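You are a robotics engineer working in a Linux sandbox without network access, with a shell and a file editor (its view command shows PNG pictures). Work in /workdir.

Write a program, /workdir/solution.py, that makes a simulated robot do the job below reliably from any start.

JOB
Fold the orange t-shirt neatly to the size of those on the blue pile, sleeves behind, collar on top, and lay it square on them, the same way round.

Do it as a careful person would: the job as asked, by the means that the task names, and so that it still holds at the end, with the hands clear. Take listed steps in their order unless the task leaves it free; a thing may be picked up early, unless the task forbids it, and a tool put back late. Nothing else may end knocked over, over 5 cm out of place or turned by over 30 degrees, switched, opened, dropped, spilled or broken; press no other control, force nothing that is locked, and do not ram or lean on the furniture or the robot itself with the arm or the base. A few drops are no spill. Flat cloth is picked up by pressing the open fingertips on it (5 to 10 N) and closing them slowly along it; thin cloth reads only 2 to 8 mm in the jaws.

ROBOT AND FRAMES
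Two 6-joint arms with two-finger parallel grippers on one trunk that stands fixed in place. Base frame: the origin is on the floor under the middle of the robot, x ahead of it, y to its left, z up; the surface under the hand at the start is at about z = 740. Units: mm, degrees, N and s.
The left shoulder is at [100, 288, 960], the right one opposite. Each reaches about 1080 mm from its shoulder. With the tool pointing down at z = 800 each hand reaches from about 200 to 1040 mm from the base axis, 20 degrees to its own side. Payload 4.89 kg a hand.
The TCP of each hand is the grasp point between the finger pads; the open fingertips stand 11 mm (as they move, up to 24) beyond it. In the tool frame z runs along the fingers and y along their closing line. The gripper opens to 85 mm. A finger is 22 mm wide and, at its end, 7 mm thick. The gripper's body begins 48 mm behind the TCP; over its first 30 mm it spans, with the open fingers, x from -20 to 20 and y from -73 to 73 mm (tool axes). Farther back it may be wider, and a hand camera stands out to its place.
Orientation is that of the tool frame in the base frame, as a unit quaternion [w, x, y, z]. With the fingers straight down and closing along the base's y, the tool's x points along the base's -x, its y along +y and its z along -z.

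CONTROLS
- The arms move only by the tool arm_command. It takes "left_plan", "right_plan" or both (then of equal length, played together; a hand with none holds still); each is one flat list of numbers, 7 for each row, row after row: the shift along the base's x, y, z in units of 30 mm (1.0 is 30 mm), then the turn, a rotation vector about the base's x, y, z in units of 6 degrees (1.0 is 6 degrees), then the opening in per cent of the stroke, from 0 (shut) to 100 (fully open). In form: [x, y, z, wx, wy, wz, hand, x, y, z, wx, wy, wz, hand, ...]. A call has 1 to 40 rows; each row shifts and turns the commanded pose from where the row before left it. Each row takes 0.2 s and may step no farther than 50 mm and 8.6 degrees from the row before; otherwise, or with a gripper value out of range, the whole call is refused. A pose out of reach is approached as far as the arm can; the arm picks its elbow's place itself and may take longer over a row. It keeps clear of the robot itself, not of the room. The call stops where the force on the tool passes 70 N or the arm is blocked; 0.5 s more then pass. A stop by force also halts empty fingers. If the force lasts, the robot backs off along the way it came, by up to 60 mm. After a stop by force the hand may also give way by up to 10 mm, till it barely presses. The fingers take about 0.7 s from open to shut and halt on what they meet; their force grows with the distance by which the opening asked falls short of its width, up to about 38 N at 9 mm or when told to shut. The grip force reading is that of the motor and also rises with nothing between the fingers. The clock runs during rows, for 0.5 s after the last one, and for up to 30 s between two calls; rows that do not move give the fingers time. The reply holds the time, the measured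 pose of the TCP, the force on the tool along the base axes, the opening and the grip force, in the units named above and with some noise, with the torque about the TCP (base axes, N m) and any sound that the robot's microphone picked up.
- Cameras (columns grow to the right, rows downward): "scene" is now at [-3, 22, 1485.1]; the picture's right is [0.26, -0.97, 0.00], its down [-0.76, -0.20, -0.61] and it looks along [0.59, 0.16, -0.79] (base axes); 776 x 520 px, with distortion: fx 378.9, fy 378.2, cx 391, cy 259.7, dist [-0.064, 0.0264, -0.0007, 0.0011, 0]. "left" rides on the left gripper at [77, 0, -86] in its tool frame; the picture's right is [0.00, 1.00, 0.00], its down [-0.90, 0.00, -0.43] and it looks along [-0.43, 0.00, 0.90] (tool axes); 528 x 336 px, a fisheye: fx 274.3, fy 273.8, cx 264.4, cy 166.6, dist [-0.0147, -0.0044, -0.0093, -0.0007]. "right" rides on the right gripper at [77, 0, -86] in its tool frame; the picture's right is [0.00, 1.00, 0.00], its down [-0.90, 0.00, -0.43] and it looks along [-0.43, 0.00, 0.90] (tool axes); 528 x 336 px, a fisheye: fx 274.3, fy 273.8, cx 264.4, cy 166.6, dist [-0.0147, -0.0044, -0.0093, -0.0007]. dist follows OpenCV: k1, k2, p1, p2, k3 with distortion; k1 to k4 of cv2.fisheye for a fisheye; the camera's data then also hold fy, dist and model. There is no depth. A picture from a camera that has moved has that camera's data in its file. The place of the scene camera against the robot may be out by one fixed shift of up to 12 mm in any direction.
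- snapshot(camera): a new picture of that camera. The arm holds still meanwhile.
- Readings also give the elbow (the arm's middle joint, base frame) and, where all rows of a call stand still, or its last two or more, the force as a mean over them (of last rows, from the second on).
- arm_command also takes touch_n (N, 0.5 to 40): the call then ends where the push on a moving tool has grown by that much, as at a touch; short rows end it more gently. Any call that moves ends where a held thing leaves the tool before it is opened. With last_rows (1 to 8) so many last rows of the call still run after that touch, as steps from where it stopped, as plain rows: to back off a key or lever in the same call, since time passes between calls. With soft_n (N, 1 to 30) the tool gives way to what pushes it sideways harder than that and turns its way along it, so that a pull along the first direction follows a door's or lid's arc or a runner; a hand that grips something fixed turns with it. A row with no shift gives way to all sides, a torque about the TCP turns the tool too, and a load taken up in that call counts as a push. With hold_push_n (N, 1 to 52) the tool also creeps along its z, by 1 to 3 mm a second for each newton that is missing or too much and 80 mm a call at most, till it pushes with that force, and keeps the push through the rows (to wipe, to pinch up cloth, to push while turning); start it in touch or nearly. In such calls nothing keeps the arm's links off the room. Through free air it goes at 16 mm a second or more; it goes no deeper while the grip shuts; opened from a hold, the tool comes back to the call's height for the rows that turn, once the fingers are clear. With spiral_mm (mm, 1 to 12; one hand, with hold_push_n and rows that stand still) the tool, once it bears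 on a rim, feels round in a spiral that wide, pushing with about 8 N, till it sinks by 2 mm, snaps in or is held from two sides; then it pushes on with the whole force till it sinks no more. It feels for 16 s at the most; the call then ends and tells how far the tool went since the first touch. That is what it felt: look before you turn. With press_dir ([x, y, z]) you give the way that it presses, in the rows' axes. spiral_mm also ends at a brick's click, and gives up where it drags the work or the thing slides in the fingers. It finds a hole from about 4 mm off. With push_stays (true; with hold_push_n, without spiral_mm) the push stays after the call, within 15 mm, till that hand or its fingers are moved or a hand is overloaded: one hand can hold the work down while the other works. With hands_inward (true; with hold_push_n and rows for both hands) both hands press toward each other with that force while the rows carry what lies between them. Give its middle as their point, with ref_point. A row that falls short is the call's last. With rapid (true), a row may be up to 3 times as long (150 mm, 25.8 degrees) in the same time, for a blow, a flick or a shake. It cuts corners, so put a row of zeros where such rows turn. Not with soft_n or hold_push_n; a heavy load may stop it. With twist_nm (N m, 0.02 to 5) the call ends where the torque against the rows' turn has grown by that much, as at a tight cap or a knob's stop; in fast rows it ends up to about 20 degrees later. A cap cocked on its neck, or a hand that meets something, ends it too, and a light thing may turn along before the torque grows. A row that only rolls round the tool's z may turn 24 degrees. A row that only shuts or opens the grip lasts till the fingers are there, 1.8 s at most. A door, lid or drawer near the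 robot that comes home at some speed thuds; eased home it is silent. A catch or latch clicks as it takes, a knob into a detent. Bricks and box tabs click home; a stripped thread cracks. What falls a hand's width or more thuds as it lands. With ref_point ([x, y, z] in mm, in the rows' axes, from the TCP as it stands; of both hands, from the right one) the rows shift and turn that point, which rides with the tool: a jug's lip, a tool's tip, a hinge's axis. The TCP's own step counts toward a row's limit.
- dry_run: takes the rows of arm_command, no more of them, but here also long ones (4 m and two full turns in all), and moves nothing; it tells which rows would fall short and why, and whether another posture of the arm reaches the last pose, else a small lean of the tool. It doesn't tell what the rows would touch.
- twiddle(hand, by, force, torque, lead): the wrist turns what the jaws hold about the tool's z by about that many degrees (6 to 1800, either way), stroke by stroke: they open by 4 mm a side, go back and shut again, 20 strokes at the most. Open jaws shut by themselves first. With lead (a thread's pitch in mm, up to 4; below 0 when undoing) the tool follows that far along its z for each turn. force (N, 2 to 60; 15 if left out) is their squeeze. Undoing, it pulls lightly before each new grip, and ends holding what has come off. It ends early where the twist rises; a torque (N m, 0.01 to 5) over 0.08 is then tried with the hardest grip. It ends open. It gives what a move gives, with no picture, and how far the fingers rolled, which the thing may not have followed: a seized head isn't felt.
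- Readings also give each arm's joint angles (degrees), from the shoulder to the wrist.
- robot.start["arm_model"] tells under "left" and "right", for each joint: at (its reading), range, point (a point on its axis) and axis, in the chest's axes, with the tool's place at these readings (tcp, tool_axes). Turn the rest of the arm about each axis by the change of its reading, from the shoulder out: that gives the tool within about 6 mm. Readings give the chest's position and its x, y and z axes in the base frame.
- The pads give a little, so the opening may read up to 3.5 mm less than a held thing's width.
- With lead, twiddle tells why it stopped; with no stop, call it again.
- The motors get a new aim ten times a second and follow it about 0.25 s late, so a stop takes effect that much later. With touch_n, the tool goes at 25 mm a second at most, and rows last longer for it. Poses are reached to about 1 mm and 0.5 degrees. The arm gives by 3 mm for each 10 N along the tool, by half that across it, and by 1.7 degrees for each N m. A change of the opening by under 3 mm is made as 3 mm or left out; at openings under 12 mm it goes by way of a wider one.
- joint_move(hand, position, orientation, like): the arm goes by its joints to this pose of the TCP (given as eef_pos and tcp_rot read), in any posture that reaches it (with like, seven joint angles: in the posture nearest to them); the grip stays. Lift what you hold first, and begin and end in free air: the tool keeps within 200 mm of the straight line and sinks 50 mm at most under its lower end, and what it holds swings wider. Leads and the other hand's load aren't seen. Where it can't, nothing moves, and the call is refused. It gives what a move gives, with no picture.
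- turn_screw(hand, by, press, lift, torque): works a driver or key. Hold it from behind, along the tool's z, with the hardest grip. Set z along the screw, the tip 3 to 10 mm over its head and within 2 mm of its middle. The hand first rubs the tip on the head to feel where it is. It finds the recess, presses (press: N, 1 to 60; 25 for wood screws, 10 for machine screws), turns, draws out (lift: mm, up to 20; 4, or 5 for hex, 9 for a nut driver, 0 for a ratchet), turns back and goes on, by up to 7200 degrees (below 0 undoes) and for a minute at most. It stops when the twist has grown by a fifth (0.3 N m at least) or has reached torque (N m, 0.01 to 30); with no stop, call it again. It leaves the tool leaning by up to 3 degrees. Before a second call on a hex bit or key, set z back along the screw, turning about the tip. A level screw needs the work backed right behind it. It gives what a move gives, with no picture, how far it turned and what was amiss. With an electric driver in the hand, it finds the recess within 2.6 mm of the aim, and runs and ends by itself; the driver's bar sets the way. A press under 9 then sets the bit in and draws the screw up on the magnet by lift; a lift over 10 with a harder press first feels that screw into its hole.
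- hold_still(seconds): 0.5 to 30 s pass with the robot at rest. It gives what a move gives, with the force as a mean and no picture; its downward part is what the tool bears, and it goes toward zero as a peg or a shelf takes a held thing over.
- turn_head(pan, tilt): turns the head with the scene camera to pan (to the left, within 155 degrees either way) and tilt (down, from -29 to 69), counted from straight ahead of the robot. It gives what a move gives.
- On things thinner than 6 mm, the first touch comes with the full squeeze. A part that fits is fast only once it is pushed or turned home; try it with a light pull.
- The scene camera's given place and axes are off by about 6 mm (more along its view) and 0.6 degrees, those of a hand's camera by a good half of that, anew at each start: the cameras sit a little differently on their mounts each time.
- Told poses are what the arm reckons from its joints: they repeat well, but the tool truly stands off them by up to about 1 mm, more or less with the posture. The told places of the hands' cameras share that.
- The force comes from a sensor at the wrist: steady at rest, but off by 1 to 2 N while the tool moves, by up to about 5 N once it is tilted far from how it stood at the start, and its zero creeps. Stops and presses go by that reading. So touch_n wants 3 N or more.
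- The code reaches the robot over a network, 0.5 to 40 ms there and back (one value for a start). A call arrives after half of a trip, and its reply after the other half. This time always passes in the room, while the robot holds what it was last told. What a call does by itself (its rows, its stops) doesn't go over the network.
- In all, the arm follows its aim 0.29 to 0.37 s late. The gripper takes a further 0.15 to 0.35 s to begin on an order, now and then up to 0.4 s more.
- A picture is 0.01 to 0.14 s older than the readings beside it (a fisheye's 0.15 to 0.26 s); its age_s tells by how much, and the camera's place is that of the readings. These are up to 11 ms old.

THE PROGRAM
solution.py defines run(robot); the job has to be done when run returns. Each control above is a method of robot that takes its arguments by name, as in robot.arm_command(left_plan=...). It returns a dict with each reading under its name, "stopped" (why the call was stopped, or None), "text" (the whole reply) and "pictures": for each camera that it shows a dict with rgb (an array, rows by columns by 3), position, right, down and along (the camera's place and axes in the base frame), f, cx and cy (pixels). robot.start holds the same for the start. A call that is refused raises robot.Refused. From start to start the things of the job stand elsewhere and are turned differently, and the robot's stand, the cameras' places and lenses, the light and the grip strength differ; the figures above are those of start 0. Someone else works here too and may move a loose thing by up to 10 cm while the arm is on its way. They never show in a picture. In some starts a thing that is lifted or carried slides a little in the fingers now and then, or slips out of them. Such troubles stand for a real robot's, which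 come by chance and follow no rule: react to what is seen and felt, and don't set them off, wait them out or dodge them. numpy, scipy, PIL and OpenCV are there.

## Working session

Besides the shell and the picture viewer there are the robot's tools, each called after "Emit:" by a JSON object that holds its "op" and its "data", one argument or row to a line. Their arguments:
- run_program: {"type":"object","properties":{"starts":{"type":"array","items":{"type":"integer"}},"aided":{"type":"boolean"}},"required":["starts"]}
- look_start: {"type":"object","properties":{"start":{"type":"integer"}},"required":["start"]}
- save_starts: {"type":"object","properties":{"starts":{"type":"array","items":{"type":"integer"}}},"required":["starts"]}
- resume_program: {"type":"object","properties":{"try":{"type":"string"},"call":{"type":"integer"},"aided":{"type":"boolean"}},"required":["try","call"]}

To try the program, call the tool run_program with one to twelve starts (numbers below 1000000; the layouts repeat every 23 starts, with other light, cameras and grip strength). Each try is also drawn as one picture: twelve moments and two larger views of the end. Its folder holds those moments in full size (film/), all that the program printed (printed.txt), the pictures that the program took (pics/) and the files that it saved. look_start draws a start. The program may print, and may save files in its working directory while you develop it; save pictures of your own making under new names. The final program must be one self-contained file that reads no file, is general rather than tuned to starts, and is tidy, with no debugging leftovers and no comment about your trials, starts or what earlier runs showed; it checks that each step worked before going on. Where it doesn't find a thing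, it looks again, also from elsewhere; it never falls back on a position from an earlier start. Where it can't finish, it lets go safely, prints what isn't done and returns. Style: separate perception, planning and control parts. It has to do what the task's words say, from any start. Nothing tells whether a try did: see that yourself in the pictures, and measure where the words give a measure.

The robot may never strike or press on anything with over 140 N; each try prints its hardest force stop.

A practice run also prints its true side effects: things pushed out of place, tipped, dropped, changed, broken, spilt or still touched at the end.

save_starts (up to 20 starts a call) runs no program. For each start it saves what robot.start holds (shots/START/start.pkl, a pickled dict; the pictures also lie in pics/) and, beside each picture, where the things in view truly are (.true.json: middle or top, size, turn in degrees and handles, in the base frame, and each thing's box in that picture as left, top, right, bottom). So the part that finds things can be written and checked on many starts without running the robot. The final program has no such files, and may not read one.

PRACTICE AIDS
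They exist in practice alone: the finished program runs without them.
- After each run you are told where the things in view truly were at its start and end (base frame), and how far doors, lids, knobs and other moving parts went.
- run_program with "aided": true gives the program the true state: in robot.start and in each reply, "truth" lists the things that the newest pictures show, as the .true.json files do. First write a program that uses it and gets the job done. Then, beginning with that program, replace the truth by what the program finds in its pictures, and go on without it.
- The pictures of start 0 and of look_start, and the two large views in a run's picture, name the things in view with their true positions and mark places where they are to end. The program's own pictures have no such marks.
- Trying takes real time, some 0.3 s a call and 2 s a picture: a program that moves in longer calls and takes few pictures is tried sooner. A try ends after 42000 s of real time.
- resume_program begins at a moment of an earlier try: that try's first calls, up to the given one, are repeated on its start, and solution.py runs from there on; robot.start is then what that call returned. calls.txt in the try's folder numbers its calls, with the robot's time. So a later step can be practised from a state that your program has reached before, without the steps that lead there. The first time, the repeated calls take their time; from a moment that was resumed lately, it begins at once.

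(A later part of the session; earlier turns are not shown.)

```bash
cd /workdir && cat f/c_find.py f/d_plan.py
```

```text
def seam_depth(view, frame, seam):
    """How much darker than both its sides a curved seam is, at the best place near where it is expected."""
    points, normals = frame.place(seam[0]), frame.direction(seam[1])
    shifts = frame.direction(np.stack(np.meshgrid(np.arange(-14, 15, 2.0), np.arange(-12, 13, 2.0)), -1).reshape(-1, 1, 2))
    depths = []
    for colours, _, _ in view.layers:
        shade = cv2.GaussianBlur(np.log(colours.sum(-1) + 20), (0, 0), 1.5 / view.cell)
        inner, on, outer = (view.at(points + shifts + offset * normals, shade) for offset in (-7, 0, 7))
        depths.append(np.percentile(np.minimum(inner, outer) - on, 40, axis=1).max())
    return float(max(depths))


def shows_front(view, shirt):
    """Whether the deep scoop of the collar's front lies on top."""
    return seam_depth(view, shirt, symmetric((24, 62), (45, 55), (63, 42), (75, 22), (80, 0))) > 0.014


def find_pile(pictures, table):
    """Roughly where the blue pile is, or None."""
    points = TopView(pictures, table, table, blue, PILE_HEIGHT, 4).blob()
    return points.mean(0) if len(points) * 4 ** 2 > 0.3 * PILE_TOP.prod() else None


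def measure_pile(picture, near, turn=None):
    """The pile's frame, or None if it is not seen clearly. Its collar tells the direction unless that is known."""
    view = TopView([picture], around(near, 270), None, blue, PILE_HEIGHT - 3, 1.5)
    points = view.blob(near)
    if len(points) < 500:
        return None
    middle, _, square = cv2.minAreaRect(points.astype(np.float32))
    turns = (square, square + 90) if turn is None else (turn + wrap(square - turn, 90),)
    pile, match = max((fit_outline(view, box(*PILE_TOP), Frame(middle, t), 21, 7.5) for t in turns),
                      key=lambda fit: fit[1])
    if turn is None:
        collar = symmetric((-105, 62), (-85, 56), (-72, 48), (-64, 40), (-50, 30), (-44, 15), (-43, 0))
        lead = seam_depth(view, pile, collar) - seam_depth(view, pile.moved(turn=180), collar)
        if abs(lead) < 0.012:
            return None
        pile = pile.moved(turn=180 * (lead < 0))
    return pile if match > 0.5 else None


def track_pile(pictures, pile):
    """The pile's frame, changed only if the pictures show clearly that it has been moved."""
    view = TopView(pictures, around(pile.origin, 300), None, blue, PILE_HEIGHT - 3, 2.5)
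    (moved, new), (_, old) = (fit_outline(view, box(*PILE_TOP), pile, *slack) for slack in ((112, 20), (7, 2.5)))
    return moved if new > max(old + 0.15, 0.45) else pile


def find_shirt(pictures, table):
    """Points all over the orange shirt, or None."""
    points = TopView(pictures, table, table, orange, 6, 3).blob()
    return points if 12000 < len(points) * 3 ** 2 < 260000 else None


def find_sleeves(view, laid, ends):
    """Each hand's sleeve tip and the way it points, in a shirt that two hands have laid down by two corners.

    laid points the way the hands went and ends are their last places. They held both sleeves, or a sleeve
    and the opposite corner of the hem. Returns None if the shirt looks like neither.
    """
    held = {hand: (ends[hand], laid.side(hand) * laid.axes[1]) for hand in HANDS}
    options = [(find_skirt(view, laid)[1], held)]
    for hand in HANDS:
        side = -laid.side(hand)
        sleeve, hem = mirror(SLEEVE_TIP, -side), mirror(HEM, side)
        turned = Frame((0, 0), angle(ends[OTHER[hand]] - ends[hand]) - angle(hem - sleeve))
        guess = Frame((ends["left"] + ends["right"]) / 2 - turned.place((sleeve + hem) / 2), turned.turn)
        line = [ARMPIT + (90, 0), ARMPIT, SLEEVE_END, SLEEVE_TIP, NECK, (12, 0), mirror(NECK)]
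        shirt, match = fit_outline(view, outline(mirror(line, side)[::side]), guess, 60, 20)
        loose = shirt.place(mirror(SLEEVE_TIP, side)), shirt.direction(mirror(heading(100), side))
        options.append((match, {**held, OTHER[hand]: loose}))
    match, sleeves = max(options, key=lambda option: option[0])
    return sleeves if match > 0.55 else None


def find_skirt(view, laid):
    """The shirt's frame, from its lower half, after it was laid down by both sleeves; and how well that fits."""
    return fit_outline(view, symmetric((LENGTH, 0), HEM, HEM - (170, 0)), laid.moved(SLEEVE_TIP[0], turn=180), 70, 15)


def find_collar(view, guess):
    """The shirt's frame, from its collar and shoulders, while the hem is still held up; and how well that fits."""
    return fit_outline(view, symmetric(0.6 * NECK + 0.4 * SLEEVE_TIP, NECK, (10, 25), (12, 0)), guess, 42, 5)


def find_halved(view, guess):
    """The shirt's frame, from the corners of the body folded in half; and how well that fits."""
    side = HEM[1] + 6
    fold, hem = symmetric((FOLD + 8, 0), (FOLD + 8, side), (FOLD - 26, side)), symmetric((54, side), (28, side))
    return fit_outline(view, (np.vstack([fold[0], hem[0]]), np.vstack([fold[1], hem[1]])), guess, 21, 7.5)


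def find_cuff(view, shirt, side):
    """A point on the outer edge of a sleeve, open or bunched, and that edge's normal; None if no sleeve stands out."""
    along = np.arange(100, 201, 5.0)
    line = np.column_stack([along, np.full_like(along, 230 * side)])
    offsets, clear = view.edges(shirt.place(line), np.tile(side * shirt.axes[1], (len(along), 1)), 50, 14)
    found = (clear > 0.4) & (offsets > -44)
    along, out = along[found], 230 + offsets[found]
    if len(along) < 7:
        return None
    middle = np.clip(160, along[3], along[-4])
    near = np.argsort(np.abs(along - middle))[:7]
    slope, there = np.polyfit(along[near] - middle, out[near], 1)
    return shirt.place((middle, side * there)), shirt.direction(unit((-np.clip(slope, -0.6, 0.4), side)))


def extent(points, frame):
    """The frame moved to the middle of a patch, and the patch's size (length, width)."""
    low, high = np.percentile(frame.local(points), (1.5, 98.5), axis=0)
    return frame.moved(*(low + high) / 2), (high - low) / 0.97


# ---------------------------------------------------------------- Planning

def shoulder(hand):
    return np.array([60.0, 420.0 * SIDE[hand], 960.0])


def bearing(hand, xy):
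    """The direction in which the arm reaches out to a place; as a yaw, the middle of the wrist's range."""
    return angle(np.asarray(xy)[:2] - shoulder(hand)[:2]) + 12 * SIDE[hand]


def tool_down(yaw=0.0, lean=(0.0, 0.0)):
    """Fingers down. At yaw 0 they close along y, the camera toward the robot; they point along lean (degrees)."""
    return (Rotation.from_rotvec([lean[1], -lean[0], 0], degrees=True)
            * Rotation.from_euler("z", yaw, degrees=True) * Rotation.from_quat([0, 1, 0, 0]))


class Pose:
    """The fingertips' place, the tool's yaw and lean, and the opening in mm (None: as it is)."""

    def __init__(self, tip, yaw, lean=(0.0, 0.0), opening=None):
        self.tip, self.yaw, self.lean, self.opening = np.array(tip, float), float(yaw), np.array(lean, float), opening

    def rotation(self):
        return tool_down(self.yaw, self.lean)

    def but(self, shift=(0, 0, 0), **changes):
        return Pose(**{**vars(self), "tip": self.tip + shift, **changes})


class Posture:
    """Where an arm's links stand, elbow up, for a pose of its tool. Its stretch spans upper arm and forearm."""

    def __init__(self, hand, pose):
        self.tip, self.axes = pose.tip, pose.rotation().as_matrix()
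        self.base, forward = shoulder(hand), self.axes[:, 2]
        self.wrist = self.tip - (242 + TIP) * forward
        reach = self.wrist - self.base
        swing = angle(reach) + SIDE[hand] * np.degrees(np.arcsin(min(134 / np.hypot(*reach[:2]), 1)))
        out, across = np.append(heading(swing), 0), np.append(heading(swing + 90), 0)
        self.knuckle = self.wrist - 100 * unit(np.cross(forward, across))
        ahead, up = (self.knuckle - self.base) @ out, self.knuckle[2] - self.base[2]
        self.stretch = np.hypot(ahead, up)
        rise = np.arctan2(up, ahead) + np.arccos(np.clip((425 ** 2 + self.stretch ** 2 - 392 ** 2) / (850 * self.stretch), -1, 1))
        self.elbow = self.base + 425 * (np.cos(rise) * out + [0, 0, np.sin(rise)])
        self.forearm_end = self.base + ahead * out + [0, 0, up]
        self.inset = -138 * SIDE[hand] * across

    def on_tool(self, x, y, z):
        return self.tip + self.axes @ [x, y, z - TIP]

    def rods(self, opening):
        """The arm and its gripper as rods (end, end, radius)."""
        tool = self.on_tool
        rods = [(self.base + self.inset, self.elbow + self.inset, 70), (self.elbow + self.inset, self.elbow, 75),
                (self.elbow, self.forearm_end, 52), (self.forearm_end, self.knuckle, 55), (self.knuckle, self.wrist, 55),
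                (self.wrist, tool(0, 0, -140), 50), (tool(0, 0, -140), tool(0, 0, -75), 40), (tool(60, 0, -105), tool(85, 0, -100), 30)]
        for side in (1, -1):
            pad = side * (opening / 2 + 5)
            rods += [(tool(0, pad, TIP - 10 - opening / 8), tool(0, pad, -20), 14), (tool(0, pad + 8 * side, -25), tool(0, 55 * side, -65), 22)]
        return rods

    def feasible(self):
        """Whether the arm gets there, with its camera clear of the table."""
        return 232 < self.stretch < 803 and self.on_tool(85, 0, -100)[2] > TABLE_Z + 45


def within_reach(hand, pose, limit=790):
    """The pose, leant outward or inward as far as the arm needs, and turned no farther than the wrist goes."""
    middle = bearing(hand, pose.tip)
    pose = pose.but(yaw=np.clip(pose.yaw, middle - 150, middle + 150))
    for _ in range(32):
        stretch = Posture(hand, pose).stretch
        if 240 < stretch < limit:
            break
        pose = pose.but(lean=pose.lean + heading(middle) * (3 if stretch > 500 else -3))
    return pose


def viewpoint(hand, xy, height):
    """A pose that has the hand's camera at that height over a place, or aimed at it from as near as it gets."""
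    inward = unit(shoulder(hand)[:2] - xy)
    for back in range(0, 600, 15):
        lean = np.degrees(np.arctan(-back * inward / height)) - (13, 0)
        camera = above(xy + back * inward - (15, 0), height)
        pose = Pose(camera - tool_down(0, lean).apply([77, 0, -86 - TIP]), 0, lean, 85.0)
        if Posture(hand, pose).stretch < 785:
            break
    return pose


def resting(hand):
    return Pose(above((520, 450 * SIDE[hand]), 320), 0)


def on_pile(pile, xy, margin=0.0):
    return (np.abs(pile.local(xy)) < PILE_SIZE / 2 + margin).all(-1)


def rim(pile):
    return pile.place(box(*PILE_SIZE)[0])


class Grip:
    """A pinch: the fingertips come down around centre and close along across.

    outward is the side of the gripped cloth that faces away from the other hand once it hangs.
    """
    thickness = base = scoop = 0.0
    yaw, spins = None, (0,)
    press, least = 7.0, 0.0  # the force on the cloth (N), and the least that the jaws should then read

    def approach(self, hand):
        """The pose in which the open fingers just touch, with the least lean that the arm allows."""
        middle = bearing(hand, self.centre) if self.yaw is None else self.yaw
        choices = product(self.spins, range(-39, 40, 3), range(-12, 13, 3))
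        for spin, sway, tilt in sorted(choices, key=lambda c: (c[0] / 4) ** 2 + c[1] ** 2 + 3 * (c[2] - self.scoop) ** 2):
            across = heading(angle(self.across) + spin)
            height = self.base + 2 + 0.2 * self.thickness + np.sin(np.radians(np.abs([sway, tilt]))) @ (11, self.opening / 2)
            pose = Pose(above(self.centre, height), middle + wrap(angle(across) + 90 - middle, 180),
                        sway * leftward(across) - tilt * across, self.opening)
            if Posture(hand, pose).feasible() and Posture(hand, pose.but((0, 0, 80))).feasible():
                return pose
        raise Setback("the cloth is out of the %s hand's reach" % hand)


class TipGrip(Grip):
    """A pinch around a tip of the cloth."""
    opening, spins = 40.0, range(-75, 91, 15)

    def __init__(self, tip, outward, base=0.0):
        self.outward, self.across, self.base = outward, leftward(outward), base
        self.centre = tip - 17 * outward

    @classmethod
    def farthest(cls, points, way, base=0.0):
        """The grip of the tip that lies farthest along a way."""
        depth = (points @ way).max() - points @ way
        tip = points[depth < 8].mean(0)
        near = points[(depth < 45) & (np.linalg.norm(points - tip, axis=1) < 70)]
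        return cls(tip, unit(tip - near.mean(0) + 2 * way) if len(near) else way, base)

    def aim(self, view):
        points = view.blob(self.centre)
        points = points[np.linalg.norm(points - self.centre, axis=1) < 60]
        if len(points) < 50 or ((points - self.centre) @ self.outward).max() > 55:
            raise Setback("the cloth's tip is not where it was")
        self.centre = self.farthest(points, self.outward).centre

    def deepen(self):
        pass


class EdgeGrip(Grip):
    """A pinch across an edge of the cloth: one finger comes down by gap beside it, the other by bite on it.

    across is that edge's normal. At a corner, end is the normal of the other edge, which is margin away.
    """

    def __init__(self, edge, across, end=None, margin=16.0, bite=24.0, gap=7.0, **more):
        self.edge, self.across, self.outward = edge, across, across
        self.end, self.margin, self.bite, self.gap = end, margin, bite, gap
        vars(self).update(more)

    @property
    def centre(self):
        return self.edge - self.across * (self.bite - self.gap) / 2

    @property
    def opening(self):
        return self.bite + self.gap

    def aim(self, view):
        def offset(point, normal):
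            offsets, clear = view.edges(point + np.outer([-6, 0, 6], leftward(normal)), np.array([normal] * 3), 22)
            return normal * np.median(offsets) * (np.median(clear) > 0.55)

        for _ in range(2):
            self.edge = self.edge + offset(self.edge, self.across)
            if self.end is not None:
                self.edge = self.edge + offset(self.edge - 0.8 * self.bite * self.across + self.margin * self.end, self.end)
        if view.at(self.edge - np.outer([10, 20, 30], self.across)).max() < -0.3:
            raise Setback("the cloth's edge is not where it was")

    def deepen(self):
        self.bite += 8


def choose_corner(points, hand, pile, hint):
    """The grip of a tip that stands out, on the hand's own side or near a hint, and off the pile if there is one."""
    middle = points.mean(0)
    offsets = points - middle
    score = np.linalg.norm(offsets, axis=1)
    score += 0.25 * SIDE[hand] * offsets[:, 1] if hint is None else -0.8 * np.linalg.norm(points - hint, axis=1)
    score -= 300 * on_pile(pile, points, 30) + 3 * np.maximum(np.linalg.norm(points - shoulder(hand)[:2], axis=1) - 990, 0)
    tip = points[score.argmax()]
    near = points[np.linalg.norm(points - tip, axis=1) < 60]
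    return TipGrip.farthest(near, unit(tip - middle), PILE_HEIGHT * on_pile(pile, tip, 5))


def pair(frame, yaws, along, height, span, lean=(0.0, 0.0)):
    """Poses of both hands, span apart across a frame."""
    return {hand: within_reach(hand, Pose(above(frame.place((along, frame.side(hand) * span / 2)), height), yaws[hand], lean))
            for hand in HANDS}


def together(poses):
    return {hand: [both[hand] for both in poses] for hand in HANDS}


class Layout:
    """Where the work is done: in a lane on the free side of the pile, which the lead hand works on."""

    def __init__(self, table, pile, lead=None):
        self.table = table
        self.lead = lead or ("left" if pile.origin[1] < (table[2] + table[3]) / 2 else "right")
        self.other, self.free = OTHER[self.lead], SIDE[self.lead]
        self.pile_rim = rim(pile)
        self.y = self.free * max((self.free * self.pile_rim[:, 1]).max() + 285, 0)
        self.x = max(table[0] + 30, 425)
        # The last fold turns the shirt over, so it is laid out the opposite way to those on the pile.
        self.turn = 0 if pile.axes[0][0] < 0 else 180
        near, far = Frame((self.x, self.y), 180), Frame((self.x + 350, self.y), 0)
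        self.first_lay, self.second_lay = (near, far) if self.turn == 0 else (far, near)

    def rope(self, hand):
        """The way on which one hand lays the hanging shirt down across the lane, as (place, height)."""
        x = max(self.table[0] + 140, 570)
        way = ((-200, 600), (-185, 500), (170, 130), (330, 20)) if hand == self.lead else ((60, 600), (50, 500), (-120, 150), (-200, 20))
        return [(np.array([x, self.y + self.free * y]), height) for y, height in way]

    def landing(self, place):
        """How far short of a place the hanging shirt can be set down, to be drawn from there over the table."""
        way = np.arange(-170, -19, 10)
        ends = (place.place(np.column_stack([way, np.full_like(way, side)])) for side in (-150, 150))
        return min(way[np.all([inside(self.table, end, 15) for end in ends], 0)], default=-20)

    def folding_place(self):
        """The shirt's frame that keeps it on the table and off the pile, and asks the least of the arms."""
        corners = np.array([(-5, 60), (-5, 180), SLEEVE_TIP + (0, 15), SLEEVE_END + (10, 20), (330, 190)])
        corners = np.vstack([corners, mirror(corners)])
        # Along, to the side, and the reach that the arm has there without leaning; how much that counts.
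        tasks = np.array([(FOLD, 85, 880, 3), (155, 235, 900, 2), (150, -25, 900, 1), (325, 160, 880, 0.5), (-60, 160, 700, 0.3)])

        def cost(frame):
            places = frame.place(corners)
            total = 0.05 * (frame.turn - self.turn) ** 2 + 0.02 * abs(frame.origin[1] - self.y) + 1.5 * self.landing(frame)
            total += 10 * np.maximum(np.array(self.table)[[0, 2]] + 25 - places, 0).sum()
            total += 10 * np.maximum(places + 25 - np.array(self.table)[[1, 3]], 0).sum()
            pile = frame.local(self.pile_rim)
            needed = np.interp(pile[:, 0], [-220, -120, -20, 220, 260, 350, 400], [0, 200, 280, 285, 220, 220, 0])
            total += 10 * max((needed - np.abs(pile[:, 1])).max(), 0)
            for hand in HANDS:
                hands = frame.place(mirror(tasks[:, :2], frame.side(hand)))
                reach = np.linalg.norm(hands - shoulder(hand)[:2], axis=1)
                total += (np.maximum(reach - tasks[:, 2], 0) + np.maximum(385 - reach, 0) + np.maximum(385 - hands[:, 0], 0)) @ tasks[:, 3]
            return total

        start = self.x + (0 if self.turn == 0 else 300)
        choices = product(range(-20, 181, 20), range(-100, 61, 20), range(-20, 21, 5))
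        return min((Frame((start + dx, self.y + self.free * dy), self.turn + turn) for dx, dy, turn in choices), key=cost)


def sleeve_pull(shirt, cuff):
    """The shift that takes a point of a bunched sleeve's edge out to where the cuff lies in a flat shirt."""
    along, left = shirt.local(cuff)
    short = np.interp(along, *np.transpose([SLEEVE_TIP, SLEEVE_END])) - abs(left)
    return shirt.direction((0, np.sign(left) * max(short - 6, 0)))


def side_fold(hand, start, shirt, grip, height):
    """The arc that takes a pinched cuff over to the other side, and the way in which the hand then leaves."""
    side = shirt.side(hand)
    held = mirror(shirt.local(start.tip[:2] - grip.opening / 2 * grip.across), side)
    end = above(shirt.place((held[0], side * (2 * CREASE + 17 - held[1]))), height)
    onward = shirt.direction(mirror(shirt.axes @ grip.across))
    spin, rise = wrap(angle(onward) - angle(grip.across), 180), 0.31 * distance(start.tip, end)
    arc = []
    for t in np.linspace(0, np.pi, 7)[1:]:
        part = (1 - np.cos(t)) / 2
        tip = start.tip + (end - start.tip) * part + [0, 0, rise * np.sin(t)]
        arc.append(within_reach(hand, Pose(tip, start.yaw + spin * t / np.pi, start.lean * (1 - part))))
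    return arc, onward


def stacking(pile, yaws, length, span):
    """Poses that set the hanging package's collar end on the pile's and lower the rest along it."""
    hanging = length - 16
    start = -length / 2 - 17
    end = start + hanging
    way = ((start - 15, length + 26), (start - 3, hanging - 5), (start + 0.4 * hanging, 0.68 * hanging),
           (end - 35, 60), (end - 5, 15), (end + 20, 10))
    return [pair(pile, yaws, along, PILE_HEIGHT + height, span) for along, height in way]


def stacking_place(table, pile, shirt):
    """The pile's frame, slid toward the robot and the folded shirt as far as both hands need to reach over it."""
    yaws = {hand: wrap(pile.turn, 180) - 90 * SIDE[hand] for hand in HANDS}
    toward = np.sign([-pile.axes[0][0], pile.local(shirt.origin)[1]])
    best, least = pile, np.inf
    for slide in sorted(product(range(0, 241, 20), range(0, 181, 20)), key=sum):
        place = pile.moved(*toward * slide)
        overhang = table[0] - rim(place)[:, 0].min()
        cost = 0.5 * sum(slide) + 40 * np.count_nonzero(slide) + any(slide) * 0.25 * max(overhang, 0) ** 2
        if cost >= least or inside((-20, 280, -130, 130), shirt.local(rim(place))).any():
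            continue
        cost += max(8 * max(np.linalg.norm(pose.lean) - easy, 0) + 1000 * (not Posture(hand, pose).feasible())
                    for both, easy in zip(stacking(place, yaws, 245, 185), (48, 42, 40, 30, 22, 20)) for hand, pose in both.items())
        if cost < least:
            best, least = place, cost
    return best


def push(pile, axis, by):
    """A hand, its poses and how far they slide the pile along one of its axes: by, or as much of it as the hand can."""
    way = pile.axes[axis] * np.sign(by)
    strokes = []
    for hand in HANDS:
        poses, done = [], 0.0
        yaw = bearing(hand, pile.origin) + wrap(angle(way) - bearing(hand, pile.origin), 180)
        for along in [-30, *np.linspace(0, abs(by), 6)]:
            place = pile.origin + way * (along - PILE_SIZE[axis] / 2 - 9)
            options = (Pose(above(place, abs(lean) / 6 - 6), yaw, way * lean, 85.0) for lean in (21, 14, 28, 7, 0, -7, -14, -21))
            pose = next((p for p in options if Posture(hand, p).feasible() and Posture(hand, p.but((0, 0, 100))).feasible()), None)
            if pose is None:
                break
            poses.append(pose)
            done = max(along, 0)
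        merit = done + sum(pose.lean @ way for pose in poses) / 10 - distance(pile.origin, shoulder(hand)) / 100
        strokes.append((merit, hand, poses, done * np.sign(by)))
    return max(strokes, key=lambda stroke: stroke[0])[1:]
```

```bash
cd /workdir && cat f/e_act.py
```

```text
# ---------------------------------------------------------------- Control

class Arms:
    """Moves both hands through poses, and takes pictures."""

    def __init__(self, robot):
        self.robot, self.reading = robot, robot.start
        self.opening = {hand: self.width(hand) if self.width(hand) > 15 else 0.0 for hand in HANDS}

    def width(self, hand):
        return self.reading[hand + "_gripper_width"]

    def force(self, hand):
        return np.array(self.reading[hand + "_wrist_force"], float)

    def holds(self, hand):
        return self.opening[hand] == 0 and self.width(hand) > 0.6

    def pose(self, hand):
        w, x, y, z = self.reading[hand + "_tcp_rot"]
        rotation = Rotation.from_quat([x, y, z, w])
        forward = rotation.apply([0, 0, 1])
        tip = np.array(self.reading[hand + "_eef_pos"], float) + TIP * forward
        lean = unit(forward[:2]) * np.degrees(np.arccos(np.clip(-forward[2], -1, 1)))
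        yaw = -(tool_down(0, lean).inv() * rotation).as_rotvec(degrees=True)[2]
        middle = bearing(hand, tip)
        return Pose(tip, middle + wrap(yaw - middle), lean)

    def move(self, paths, step=48.0, settle=0):
        """Takes the hands through lists of poses (None: stay), side by side, and tells whether they arrived."""
        paths = {hand: path if isinstance(path, list) else [path] for hand, path in paths.items()}
        now, rows = {hand: self.pose(hand) for hand in paths}, {hand: [] for hand in paths}
        for k in range(max(map(len, paths.values()))):
            goal = {hand: path[k] if k < len(path) and path[k] else now[hand] for hand, path in paths.items()}
            count = max(self._rows_needed(now[hand], goal[hand], step) for hand in paths)
            for hand in paths:
                if goal[hand].opening is not None:
                    self.opening[hand] = goal[hand].opening
                rows[hand] += self._rows(now[hand], goal[hand], count, self.opening[hand])
            now = goal
        for hand in paths:
            rows[hand] += [[0.0] * 6 + rows[hand][-1][6:]] * settle
        for first in range(0, max(map(len, rows.values())), 40):
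            plans = {hand + "_plan": np.ravel(rows[hand][first:first + 40]).tolist() for hand in rows}
            self.reading = self.robot.arm_command(rapid=step > 48, **plans)
            if self.reading["stopped"]:
                break
        return all(np.linalg.norm(self.pose(hand).tip - now[hand].tip) < 15 for hand in paths)

    @staticmethod
    def _rows_needed(a, b, step):
        tilt = np.linalg.norm(b.lean - a.lean)
        way = np.linalg.norm(b.tip - a.tip) + TIP * np.radians(tilt)
        turn = abs(b.yaw - a.yaw) * (1 + tilt / 400) + tilt
        return int(max(1, np.ceil(way / step), np.ceil(turn / (step / 5 if step > 48 else 8))))

    @staticmethod
    def _rows(a, b, count, opening):
        parts = np.linspace(0, 1, count + 1)
        turns = [tool_down(a.yaw + t * (b.yaw - a.yaw), a.lean + t * (b.lean - a.lean)) for t in parts]
        places = [a.tip + t * (b.tip - a.tip) - TIP * turn.apply([0, 0, 1]) for t, turn in zip(parts, turns)]
        return [[*((places[i + 1] - places[i]) / 30), *((turns[i + 1] * turns[i].inv()).as_rotvec(degrees=True) / 6),
                 min(100.0, opening / 0.85)] for i in range(count)]

    def turn_head(self, pan, tilt):
        self.reading = self.robot.turn_head(pan=pan, tilt=tilt)

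    def pictures(self, *cameras):
        bodies = [rod for hand in HANDS for rod in Posture(hand, self.pose(hand)).rods(self.width(hand))]
        return [dict(self.robot.snapshot(camera=name)["pictures"][name], bodies=bodies) for name in cameras]

    def look(self, places, height):
        """Pictures from the hands' cameras over the given places, the hands kept apart."""
        places = {hand: np.array(xy, float) for hand, xy in places.items()}
        if len(places) == 2:
            gap = max(270 - places["left"][1] + places["right"][1], 0)
            places = {hand: xy + (0, SIDE[hand] * gap / 2) for hand, xy in places.items()}
        self.move({hand: viewpoint(hand, xy, height) for hand, xy in places.items()}, 110, 1)
        return self.pictures(*places)


class Hands(Arms):
    """Pinches, carries and lets go of cloth."""

    def __init__(self, robot):
        super().__init__(robot)
        self.twist = dict.fromkeys(HANDS, 0.0)

    def reach(self, paths, step=48.0, settle=0):
        """A move that has to arrive, and with whatever the hands hold."""
        holding = [hand for hand in HANDS if self.holds(hand)]
        arrived = self.move(paths, step, settle)
        for hand in holding:
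            if self.opening[hand] == 0 and not self.holds(hand):
                raise Setback("the cloth slipped out of the %s hand" % hand)
        if not arrived:
            raise Setback("a hand did not get where it should")

    def pinch(self, grips, tries=3):
        """Aims each grip from just above it, presses the open fingertips on the cloth and closes them."""
        for deeper in range(tries):
            touch = {hand: grip.approach(hand) for hand, grip in grips.items()}
            self.reach({hand: pose.but((0, 0, 80)) for hand, pose in touch.items()}, 110, 1)
            for (hand, grip), picture in zip(grips.items(), self.pictures(*grips)):
                grip.aim(TopView([picture], around(grip.centre, 100), height=2 + grip.base + grip.thickness, cell=1.5))
                touch[hand] = within_reach(hand, touch[hand].but(tip=np.append(grip.centre, touch[hand].tip[2] - deeper)), 808)
                self.twist[hand] = touch[hand].yaw - angle(grip.outward)
            idle = {hand: self.force(hand)[2] for hand in grips}
            self.reach({hand: [pose.but((0, 0, z)) for z in (44, 32, 20, 8, 0)] for hand, pose in touch.items()})
            rise = {hand: np.clip(0.3 * (self.force(hand)[2] - idle[hand] - grip.press), -2.5 - 0.2 * grip.thickness, 8)
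                    for hand, grip in grips.items()}
            self.move({hand: self.pose(hand).but((0, 0, rise[hand]), opening=0.0) for hand in grips})
            if max(map(self.width, grips)) > 13:
                self.move({hand: self.pose(hand) for hand in grips})
            grips = {hand: grip for hand, grip in grips.items()
                     if not self.holds(hand) or (self.width(hand) < grip.least and deeper < tries - 1)}
            if not grips:
                return
            self.move({hand: [self.pose(hand).but(opening=30.0), self.pose(hand).but((0, 0, 60))] for hand in grips}, 60)
            for grip in grips.values():
                grip.deepen()
        raise Setback("the fingers did not get hold of the cloth")

    def release(self, ways, brush=0.0):
        """Opens the hands and takes them away and up; first, level, by brush, to stroke the cloth flat."""
        paths = {}
        for hand, way in ways.items():
            pose = self.pose(hand)
            steps = ((brush / 2, 0), (brush, 0)) if brush else ((8, 12),)
            paths[hand] = [pose.but(opening=24.0)] + [within_reach(hand, pose.but((*(way * along), up)))
                                                      for along, up in (*steps, (brush + 12, 45), (brush + 12, 110))]
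        self.move(paths)

    def facing(self, hand, outward):
        """The yaw that turns the outer side of the held cloth that way."""
        yaw = self.pose(hand).yaw
        return yaw + wrap(self.twist[hand] + angle(outward) - yaw)

    def yaws(self, frame):
        return {hand: self.facing(hand, frame.side(hand) * frame.axes[1]) for hand in HANDS}

    def span(self):
        return distance(self.pose("left").tip, self.pose("right").tip)

    def tension(self):
        """How hard the cloth draws the hands together, apart from the sensors' offset."""
        return (self.force("right") - self.force("left")) @ unit(self.pose("left").tip - self.pose("right").tip) / 2

    def tauten(self, poses):
        """Takes the hands apart through pairs of poses until the cloth between them is taut.

        Returns how many steps that took and by how much the tension grew.
        """
        slack = self.tension()
        for steps, both in enumerate(poses, 1):
            self.reach(both)
            if self.tension() > slack + 0.7:
                break
        return steps, self.tension() - slack

    def hang(self, frame, along, height, span):
        """Lifts the cloth to hang across a frame. Returns the hands' yaws."""
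        yaws = self.yaws(frame)
        top = pair(frame, yaws, along, height, span)
        now = {hand: self.pose(hand) for hand in HANDS}
        lifted = {hand: within_reach(hand, pose.but((*(0.3 * (top[hand].tip - pose.tip)[:2]), max(200 + TABLE_Z - pose.tip[2], 0))))
                  for hand, pose in now.items()}
        self.reach(together([lifted, top]), 80, 1)
        return yaws

    def lay(self, frame, length, span):
        """Spreads the hanging cloth until it is just taut and draws it down onto the table. Returns where the hands end."""
        yaws = self.hang(frame, -length - 50, length + 50, span)
        steps, tension = self.tauten([pair(frame, yaws, -length - 50, length + 50, span + 25 * k) for k in range(1, 8)])
        span += 25 * steps - np.clip(10 * (tension - 1.5), 0, 25)
        way = ((-length - 35, length - 5), (-0.45 * length, 0.33 * length), (-50, 28), (0, 14))
        self.reach(together([pair(frame, yaws, along, height, span) for along, height in way]))
        return {hand: self.pose(hand).tip[:2] for hand in HANDS}
```

```bash
cd /workdir && cat f/g_job.py; cat f/z_debug.py; cat mkf.sh
```

```text
# ---------------------------------------------------------------- The job

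class Job:
    """The steps of the job. Each checks its result and raises Setback if the shirt has to be taken up anew."""

    def __init__(self, robot):
        self.hands = Hands(robot)
        self.table = self.pile = self.layout = None
        self.home = None  # where the pile stood before it was slid
        self.hint = None  # near which place the shirt is best taken up
        self.tangles = 0

    def attempt(self):
        if self.layout is None or not self.hands.holds(self.layout.lead):
            self.take_corner()
        self.take_opposite_corner()
        self.take_sleeves()
        self.take_hem()
        shirt, grips = self.take_cuffs(self.fold_in_half())
        self.fold_sides(shirt, grips)
        self.stack(shirt)
        self.inspect()

    def view(self, pictures, height=2.0):
        """The shirt as the pictures show it. Notes it if they also show that the pile has been moved."""
        self.follow_pile(pictures)
        return TopView(pictures, self.table, self.table, orange, height)

    def follow_pile(self, pictures):
        if self.pile:
            self.place_pile(track_pile(pictures, self.pile))

    def place_pile(self, pile):
        self.pile, self.layout = pile, Layout(self.table, pile, self.layout and self.layout.lead)

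    def survey(self):
        """Finds the table, the pile and the shirt, from further places if need be. Returns the last two."""
        pictures = []
        for pan, x, y in ((0, 620, 330), (25, 850, 400), (-25, 500, 200)):
            self.hands.turn_head(pan, 45)
            pictures += self.hands.look({hand: (x, y * SIDE[hand]) for hand in HANDS}, 540) + self.hands.pictures("scene")
            self.table = self.table or find_table(pictures)
            if self.table:
                pile, shirt = find_pile(pictures, self.table), find_shirt(pictures, self.table)
                if shirt is not None and (pile is not None or self.pile):
                    self.follow_pile(pictures)
                    return pile, shirt
        raise Setback("the pile or the shirt is not to be seen")

    def measure_pile(self, near):
        """Looks at the pile from above, from other places too if need be."""
        hand = "left" if near[1] > (self.table[2] + self.table[3]) / 2 else "right"
        for shift, height in (((0, 0), 420), ((-50, 0), 340), ((40, 50 * SIDE[hand]), 500)):
            picture, = self.hands.look({hand: near + shift}, height)
            pile = measure_pile(picture, near, self.pile and self.pile.turn)
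            if pile:
                return self.place_pile(pile)
        raise Setback("the pile is not seen clearly")

    def take_corner(self):
        hands = self.hands
        pile, shirt = self.survey()
        if self.pile is None:
            self.measure_pile(pile)
        lead, other = self.layout.lead, self.layout.other
        target = shirt.mean(0) if self.hint is None else (shirt.mean(0) + self.hint) / 2
        hands.move({other: resting(other), lead: viewpoint(lead, target, 420)}, 110, 1)
        points = self.view(hands.pictures(lead), 6).blob()
        hint, self.hint = self.hint, None
        if len(points) < 1000:
            raise Setback("the shirt is not seen clearly")
        hands.pinch({lead: choose_corner(points, lead, self.pile, hint)})

    def lay_rope(self, hand, watch):
        """Lets the shirt hang from one hand and lays it down at full length; the other hand goes to watch."""
        hands, way = self.hands, self.layout.rope(hand)
        yaw = hands.facing(hand, way[-1][0] - way[0][0])
        top, *down = [within_reach(hand, Pose(above(place, height), yaw)) for place, height in way]
        pose = hands.pose(hand)
        lifted = within_reach(hand, pose.but((0, 0, max(TABLE_Z + 250 - pose.tip[2], 0))))
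        hands.reach({hand: [lifted, top], OTHER[hand]: [None, resting(OTHER[hand])]}, 80, 1)
        hands.reach({hand: down, OTHER[hand]: [None, None, watch]}, 48, 1)

    def take_opposite_corner(self):
        lead, other = self.layout.lead, self.layout.other
        way = np.array([0.0, SIDE[other]])
        self.lay_rope(lead, viewpoint(other, self.layout.rope(lead)[0][0] - 60 * way, 450))
        points = self.view(self.hands.pictures(other), 4).blob()
        if len(points) < 1000:
            points = self.view(self.hands.look({other: self.layout.rope(lead)[0][0]}, 540) + self.hands.pictures("scene"), 4).blob()
        if len(points) < 1000:
            raise Setback("the shirt's far end is not to be seen")
        grip = TipGrip.farthest(points, way)
        if on_pile(self.pile, grip.centre, 25):
            raise Setback("the shirt's far end lies at the pile")
        if distance(grip.centre, self.hands.pose(lead).tip) < 370:
            self.hands.release({lead: -way})
            self.hint = grip.centre
            raise Setback("the shirt hung doubled")
        self.hands.pinch({other: grip})

    def take_sleeves(self):
        hands, lead, other, laid = self.hands, self.layout.lead, self.layout.other, self.layout.first_lay
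        ends = hands.lay(laid, 320, min(hands.span() - 10, 490))
        hands.release({other: unit(laid.direction((1, laid.side(other))))})
        sleeves = find_sleeves(self.view(hands.look({other: laid.place((-190, 60 * laid.side(other)))}, 520)), laid, ends)
        if sleeves is None:
            self.tangles += 1
            if self.tangles % 2 == 0:
                hands.release({lead: unit(laid.direction((1, laid.side(lead))))})
                self.hint = ends[other]
            raise Setback("the shirt did not open out")
        if distance(sleeves[lead][0], ends[lead]) > 60:
            hands.release({lead: unit(laid.direction((1, laid.side(lead))))})
        hands.pinch({hand: TipGrip(*sleeves[hand]) for hand in HANDS if not hands.holds(hand)})

    def take_hem(self):
        hands, laid = self.hands, self.layout.second_lay
        ends = hands.lay(laid, 360, 425)
        hands.release({hand: unit(laid.direction((1, laid.side(hand)))) for hand in HANDS})
        self.hint = ends[self.layout.lead]
        shirt, match = find_skirt(self.view(hands.look(dict.fromkeys(HANDS, laid.place((-220, 0))), 500)), laid)
        if match < 0.45:
            raise Setback("the shirt's hem does not lie flat")
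        self.hint = None
        hands.pinch({hand: EdgeGrip(shirt.place(mirror(HEM - (16, 0), shirt.side(hand))), shirt.side(hand) * shirt.axes[1], shirt.axes[0])
                     for hand in HANDS})

    def fold_in_half(self):
        """Draws the shirt onto the table collar first and takes its hem back onto its shoulders. Returns the shirt's frame."""
        hands, place = self.hands, self.layout.folding_place()
        span, start = max(hands.span(), 320), self.layout.landing(place)
        yaws = hands.hang(place, start, LENGTH + 40, span)
        way = ((start + 20, LENGTH - 6), (start + 200, 325), (min(start + 375, 315), 200), (325, 200), (255, 170))
        watch = {hand: within_reach(hand, pose.but(yaw=pose.yaw - 62 * place.side(hand), lean=(-9, -8 * SIDE[hand])))
                 for hand, pose in pair(place, yaws, 200, 155, span).items()}
        hands.reach(together([pair(place, yaws, along, height, span) for along, height in way] + [watch]), 48, 1)
        view = self.view(hands.pictures(*HANDS))
        collar, match = find_collar(view, place.moved(15))
        shirt = Frame(collar.origin, angle(place.place((325, 0)) - collar.origin)) if match > 0.5 else place.moved(15)
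        yaws, end = hands.yaws(shirt), 2 * FOLD - LENGTH + 30
        hands.reach(together([pair(shirt, yaws, along, height, span) for along, height in ((end + 90, 120), (end + 25, 55), (end, 14))]))
        hands.release({hand: unit(shirt.direction((-1, 2 * shirt.side(hand)))) for hand in HANDS})
        if match > 0.5 and shows_front(view, collar):
            self.hint = shirt.place(mirror(SLEEVE_TIP, shirt.side(self.layout.other)))
            raise Setback("the shirt lies face up")
        self.hint = shirt.place(mirror(SLEEVE_TIP, shirt.side(self.layout.lead)))
        if match <= 0.5:
            raise Setback("the shirt's collar does not lie flat")
        return shirt

    def take_cuffs(self, shirt):
        """Pinches both sleeves and pulls them out if they are bunched. Returns the shirt's frame and the grips."""
        hands = self.hands
        view = self.view(hands.look(dict.fromkeys(HANDS, shirt.place((130, 0))), 450))
        shirt, match = find_halved(view, shirt)
        cuffs = {hand: find_cuff(view, shirt, shirt.side(hand)) for hand in HANDS}
        if match < 0.35 or None in cuffs.values():
            raise Setback("the halved shirt does not lie flat")
        grips = {hand: EdgeGrip(*cuff) for hand, cuff in cuffs.items()}
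        hands.pinch(grips)
        self.hint = None
        pulls = {hand: sleeve_pull(shirt, grip.edge) for hand, grip in grips.items()}
        steps = int(sum(map(np.linalg.norm, pulls.values())) / 12)
        if steps:
            hands.reach({hand: hands.pose(hand).but((0, 0, 8)) for hand in HANDS})
            hands.tauten([{hand: within_reach(hand, hands.pose(hand).but((*(part * pulls[hand]), 0)), 808) for hand in HANDS}
                          for part in np.linspace(0, 1, steps + 1)[1:]])
        return shirt, grips

    def fold_sides(self, shirt, grips):
        """One hand holds its cuff while the other takes its side over the middle; then the first follows."""
        hands, lead, other = self.hands, self.layout.lead, self.layout.other
        for hand, height in ((lead, 16), (other, 22)):
            arc, onward = side_fold(hand, hands.pose(hand), shirt, grips[hand], height)
            hands.reach({hand: arc}, 60)
            hands.release({hand: onward}, 40)
            if hand == lead:
                hands.move({lead: viewpoint(lead, shirt.place((120, 300 * shirt.side(lead))), 420)}, 110)

    def slide_pile(self, goal, axes):
        """Pushes the pile to a place, along one of its axes after the other, with the open fingers low on its side."""
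        hands = self.hands
        for axis in np.repeat(axes, 2):
            by = self.pile.local(goal)[axis]
            hand, poses, done = push(self.pile, axis, by)
            if abs(done) < 15:
                continue
            start, way = poses[0], self.pile.axes[axis]
            hands.move({OTHER[hand]: resting(OTHER[hand]), hand: [None, within_reach(hand, start.but((0, 0, 160)))]}, 110)
            hands.reach({hand: [start.but((0, 0, 45)), start]}, 24)
            if not hands.move({hand: poses[1:]}, 18):
                done += (hands.pose(hand).tip - poses[-1].tip)[:2] @ way
            hands.move({hand: [within_reach(hand, hands.pose(hand).but((*(-np.sign(by) * away * way), up)))
                               for away, up in ((25, 6), (40, 160))]}, 60)
            self.place_pile(Frame(self.pile.origin + done * way, self.pile.turn))
        if distance(self.pile.origin, goal) > 30:
            raise Setback("the pile could not be slid")

    def stack(self, shirt):
        """Takes the package by its folded end and lays it over onto the pile, slid into reach if need be."""
        hands, lead, other = self.hands, self.layout.lead, self.layout.other
        self.measure_pile(self.pile.origin)
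        goal = stacking_place(self.table, self.pile, shirt).origin
        if distance(goal, self.pile.origin) > 15:
            self.home = self.home or self.pile
            self.slide_pile(goal, (0, 1))
            self.measure_pile(self.pile.origin)
        hands.move({other: viewpoint(other, self.pile.origin, 420), lead: viewpoint(lead, shirt.place((130, 0)), 420)}, 110, 1)
        points = self.view(hands.pictures(lead, other), 10).blob(shirt.place((130, 0)))
        if len(points) < 1000:
            raise Setback("the folded shirt is not to be seen")
        package, (length, width) = extent(points, shirt)
        if np.abs((length, width) - PILE_SIZE).max() > 28:
            raise Setback("the folded shirt measures %.0f by %.0f mm" % (length, width))
        fold = package.moved(length / 2)
        grips = {}
        for hand in HANDS:
            side = fold.side(hand)
            grips[hand] = EdgeGrip(fold.place((0, side * (width / 2 - 22))), fold.axes[0], side * fold.axes[1], 20, 24, 11,
                                   outward=side * fold.axes[1], thickness=8, scoop=9, yaw=-90 * SIDE[hand], press=10, least=2.2)
        hands.pinch(grips)
        span, yaws = hands.span(), hands.yaws(fold)
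        lift = [pair(fold, yaws, along, height, span + wider) for along, height, wider in ((-15, 30, 3), (-80, 160, 10), (-190, length + 30, 16))]
        yaws, span = hands.yaws(self.pile), span + 18
        hands.reach(together(lift + stacking(self.pile, yaws, length, span)[:1]), 70, 1)
        self.follow_pile(hands.pictures(*HANDS))
        hands.reach(together(stacking(self.pile, yaws, length, span)), 40)
        hands.release(dict.fromkeys(HANDS, self.pile.axes[0]), 30)

    def inspect(self):
        """Measures the shirt against the pile under it."""
        hands, lead, other = self.hands, self.layout.lead, self.layout.other
        hands.move({lead: resting(lead), other: [None, viewpoint(other, self.pile.origin, 460)]}, 110, 1)
        points = TopView(hands.pictures(other), around(self.pile.origin, 350), self.table, orange, PILE_HEIGHT + 8).blob()
        if len(points) < 1000:
            raise Setback("the shirt is not on the pile")
        middle, size = extent(points, self.pile)
        off = np.abs(self.pile.local(middle.origin)) + np.abs(size - PILE_SIZE) / 2
        print("The shirt measures %.0f by %.0f mm and lies within %.0f mm of the pile's edges." % (*size, off.max()))
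        if max(*np.abs(size - PILE_SIZE), *off) > 27:
            raise Setback("the shirt does not lie square on the pile")

    def recover(self, keep=True):
        """After a setback, leaves the shirt in the lead hand if that still holds it and may keep it, else on the table."""
        hands = self.hands
        holder = self.layout and next((hand for hand in (self.layout.lead, self.layout.other) if hands.holds(hand)), None)
        free = {hand: unit(shoulder(hand)[:2] - hands.pose(hand).tip[:2]) for hand in HANDS
                if hand != holder and (hands.opening[hand] == 0 or hands.pose(hand).tip[2] < TABLE_Z + 100)}
        if free:
            hands.release(free)
        if holder and not (keep and holder == self.layout.lead):
            try:
                self.lay_rope(holder, None)
            except Setback as setback:
                print("Setback: %s." % setback)
            hands.release({holder: np.array([0.0, SIDE[holder]])})
            self.hint = self.layout.rope(holder)[0][0] + (0, 60 * self.layout.free)

    def leave(self):
        """Pushes the pile back to where it stood, and takes the hands away."""
        try:
            if self.home:
                self.slide_pile(self.home.origin, (1, 0))
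        except Setback as setback:
            print("Not done: the pile is not back in its place, as %s." % setback)
        self.hands.move({hand: resting(hand) for hand in HANDS}, 110)


def run(robot):
    job = Job(robot)
    for tries_left in reversed(range(ATTEMPTS)):
        try:
            job.attempt()
            break
        except (Setback, robot.Refused) as setback:
            print("Setback: %s." % setback)
            job.recover(keep=tries_left > 0)
    else:
        print("Not done: the shirt does not lie folded on the pile.")
    job.leave()


# ---- development only
import pickle, time, inspect
ATTEMPTS = 2
T0 = time.time(); DBG = open('debug.txt', 'w')
def dbg(*a): DBG.write(' '.join(map(str, a)) + '\n'); DBG.flush()
def fmt(x):
    if isinstance(x, Frame): return 'F(%.0f,%.0f,%.1f)' % (*x.origin, x.turn)
    if isinstance(x, np.ndarray): return str(x.round(1).tolist()).replace(' ', '') if x.size < 6 else 'pts%d@%s' % (len(x), fmt(x.mean(0)))
    if isinstance(x, (tuple, list)): return '(' + ','.join(map(fmt, x)) + ')'
    if isinstance(x, dict): return '{' + ','.join(k[0] + ':' + fmt(v) for k, v in x.items()) + '}'
    return '%.3g' % x if isinstance(x, float) else str(x)
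def spy(name):
    f = globals()[name]
    def g(*a):
        r = f(*a); dbg('     ', name, fmt(r)); return r
    globals()[name] = g
for _n in 'find_table find_pile measure_pile find_sleeves find_skirt find_collar find_cuff find_halved extent stacking_place seam_depth'.split(): spy(_n)
_track = track_pile
def track_pile(p, pile):
    r = _track(p, pile)
    if r is not pile: dbg('      PILE MOVED', fmt(pile), fmt(r)); print('PILE MOVED', fmt(pile), fmt(r))
    return r
def spy_aim(C):
    f = C.aim
    def aim(s, v):
        c = s.centre.copy(); f(s, v); dbg('      aim', fmt(c), fmt(s.centre - c))
    C.aim = aim
spy_aim(TipGrip); spy_aim(EdgeGrip)
_fp = Layout.folding_place
def _fp2(s): r = _fp(s); dbg('      folding_place', fmt(r)); return r
Layout.folding_place = _fp2
class Proxy:
    def __init__(s, robot): s.r, s.start, s.Refused, s.log, s.n, s.last = robot, robot.start, robot.Refused, [], 0, None
    def truth(s, r):
        T = r.get('truth'); T = (T['things'] if isinstance(T, dict) else T) or []
        for t in T:
            if 'orange' in t['name']:
                o = str(np.array(t['own_corners']).astype(int).tolist()).replace(' ', '') + ' neck %s top %s' % (t['neck'], t['top_z'])
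                if o != s.last: dbg('      truth', o); s.last = o
    def take(s, r):
        s.n += 1; s.log.append({k: v for k, v in r.items() if k != 'pictures'}); A = Arms.__new__(Arms); A.reading = r
        tag = '/'.join([f.function for f in inspect.stack()[2:6] if f.function not in ('move', 'reach', 'attempt', 'run', '_run', '<dictcomp>')][:2][::-1])
        def one(h):
            p = A.pose(h); return '| %s y%.0f l%.0f F%s w%s' % (p.tip.round().astype(int).tolist(), p.yaw, np.linalg.norm(p.lean), r[h + '_wrist_force'], r[h + '_gripper_width'])
        dbg('#%d %s t%s W%.0f' % (s.n, tag, r['time_s'], time.time() - T0), (r['stopped'] or '')[:120], *[one(h).replace(', ', ',') for h in HANDS]); return r
    def arm_command(s, **k): return s.take(s.r.arm_command(**k))
    def turn_head(s, **k): return s.take(s.r.turn_head(**k))
    def snapshot(s, camera):
        r = s.r.snapshot(camera=camera); s.n += 1; s.log.append(dict(snap=camera, truth=r.get('truth'))); s.truth(r)
        pickle.dump(s.log, open('log.pkl', 'wb')); return r
_run = run
def run(robot):
    p = Proxy(robot); _print = print
    globals()['print'] = lambda *a: (_print('#%d' % p.n, *a), dbg('>>>', *a))
    _run(p); pickle.dump(p.log, open('log.pkl', 'wb'))
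#!/bin/bash
# mkf.sh [extra files]: builds solution.py from f/ (plus development extras)
cd /workdir; cat f/[a-y]_*.py "$@" > solution.py; python3 -m py_compile solution.py && wc -l solution.py
```

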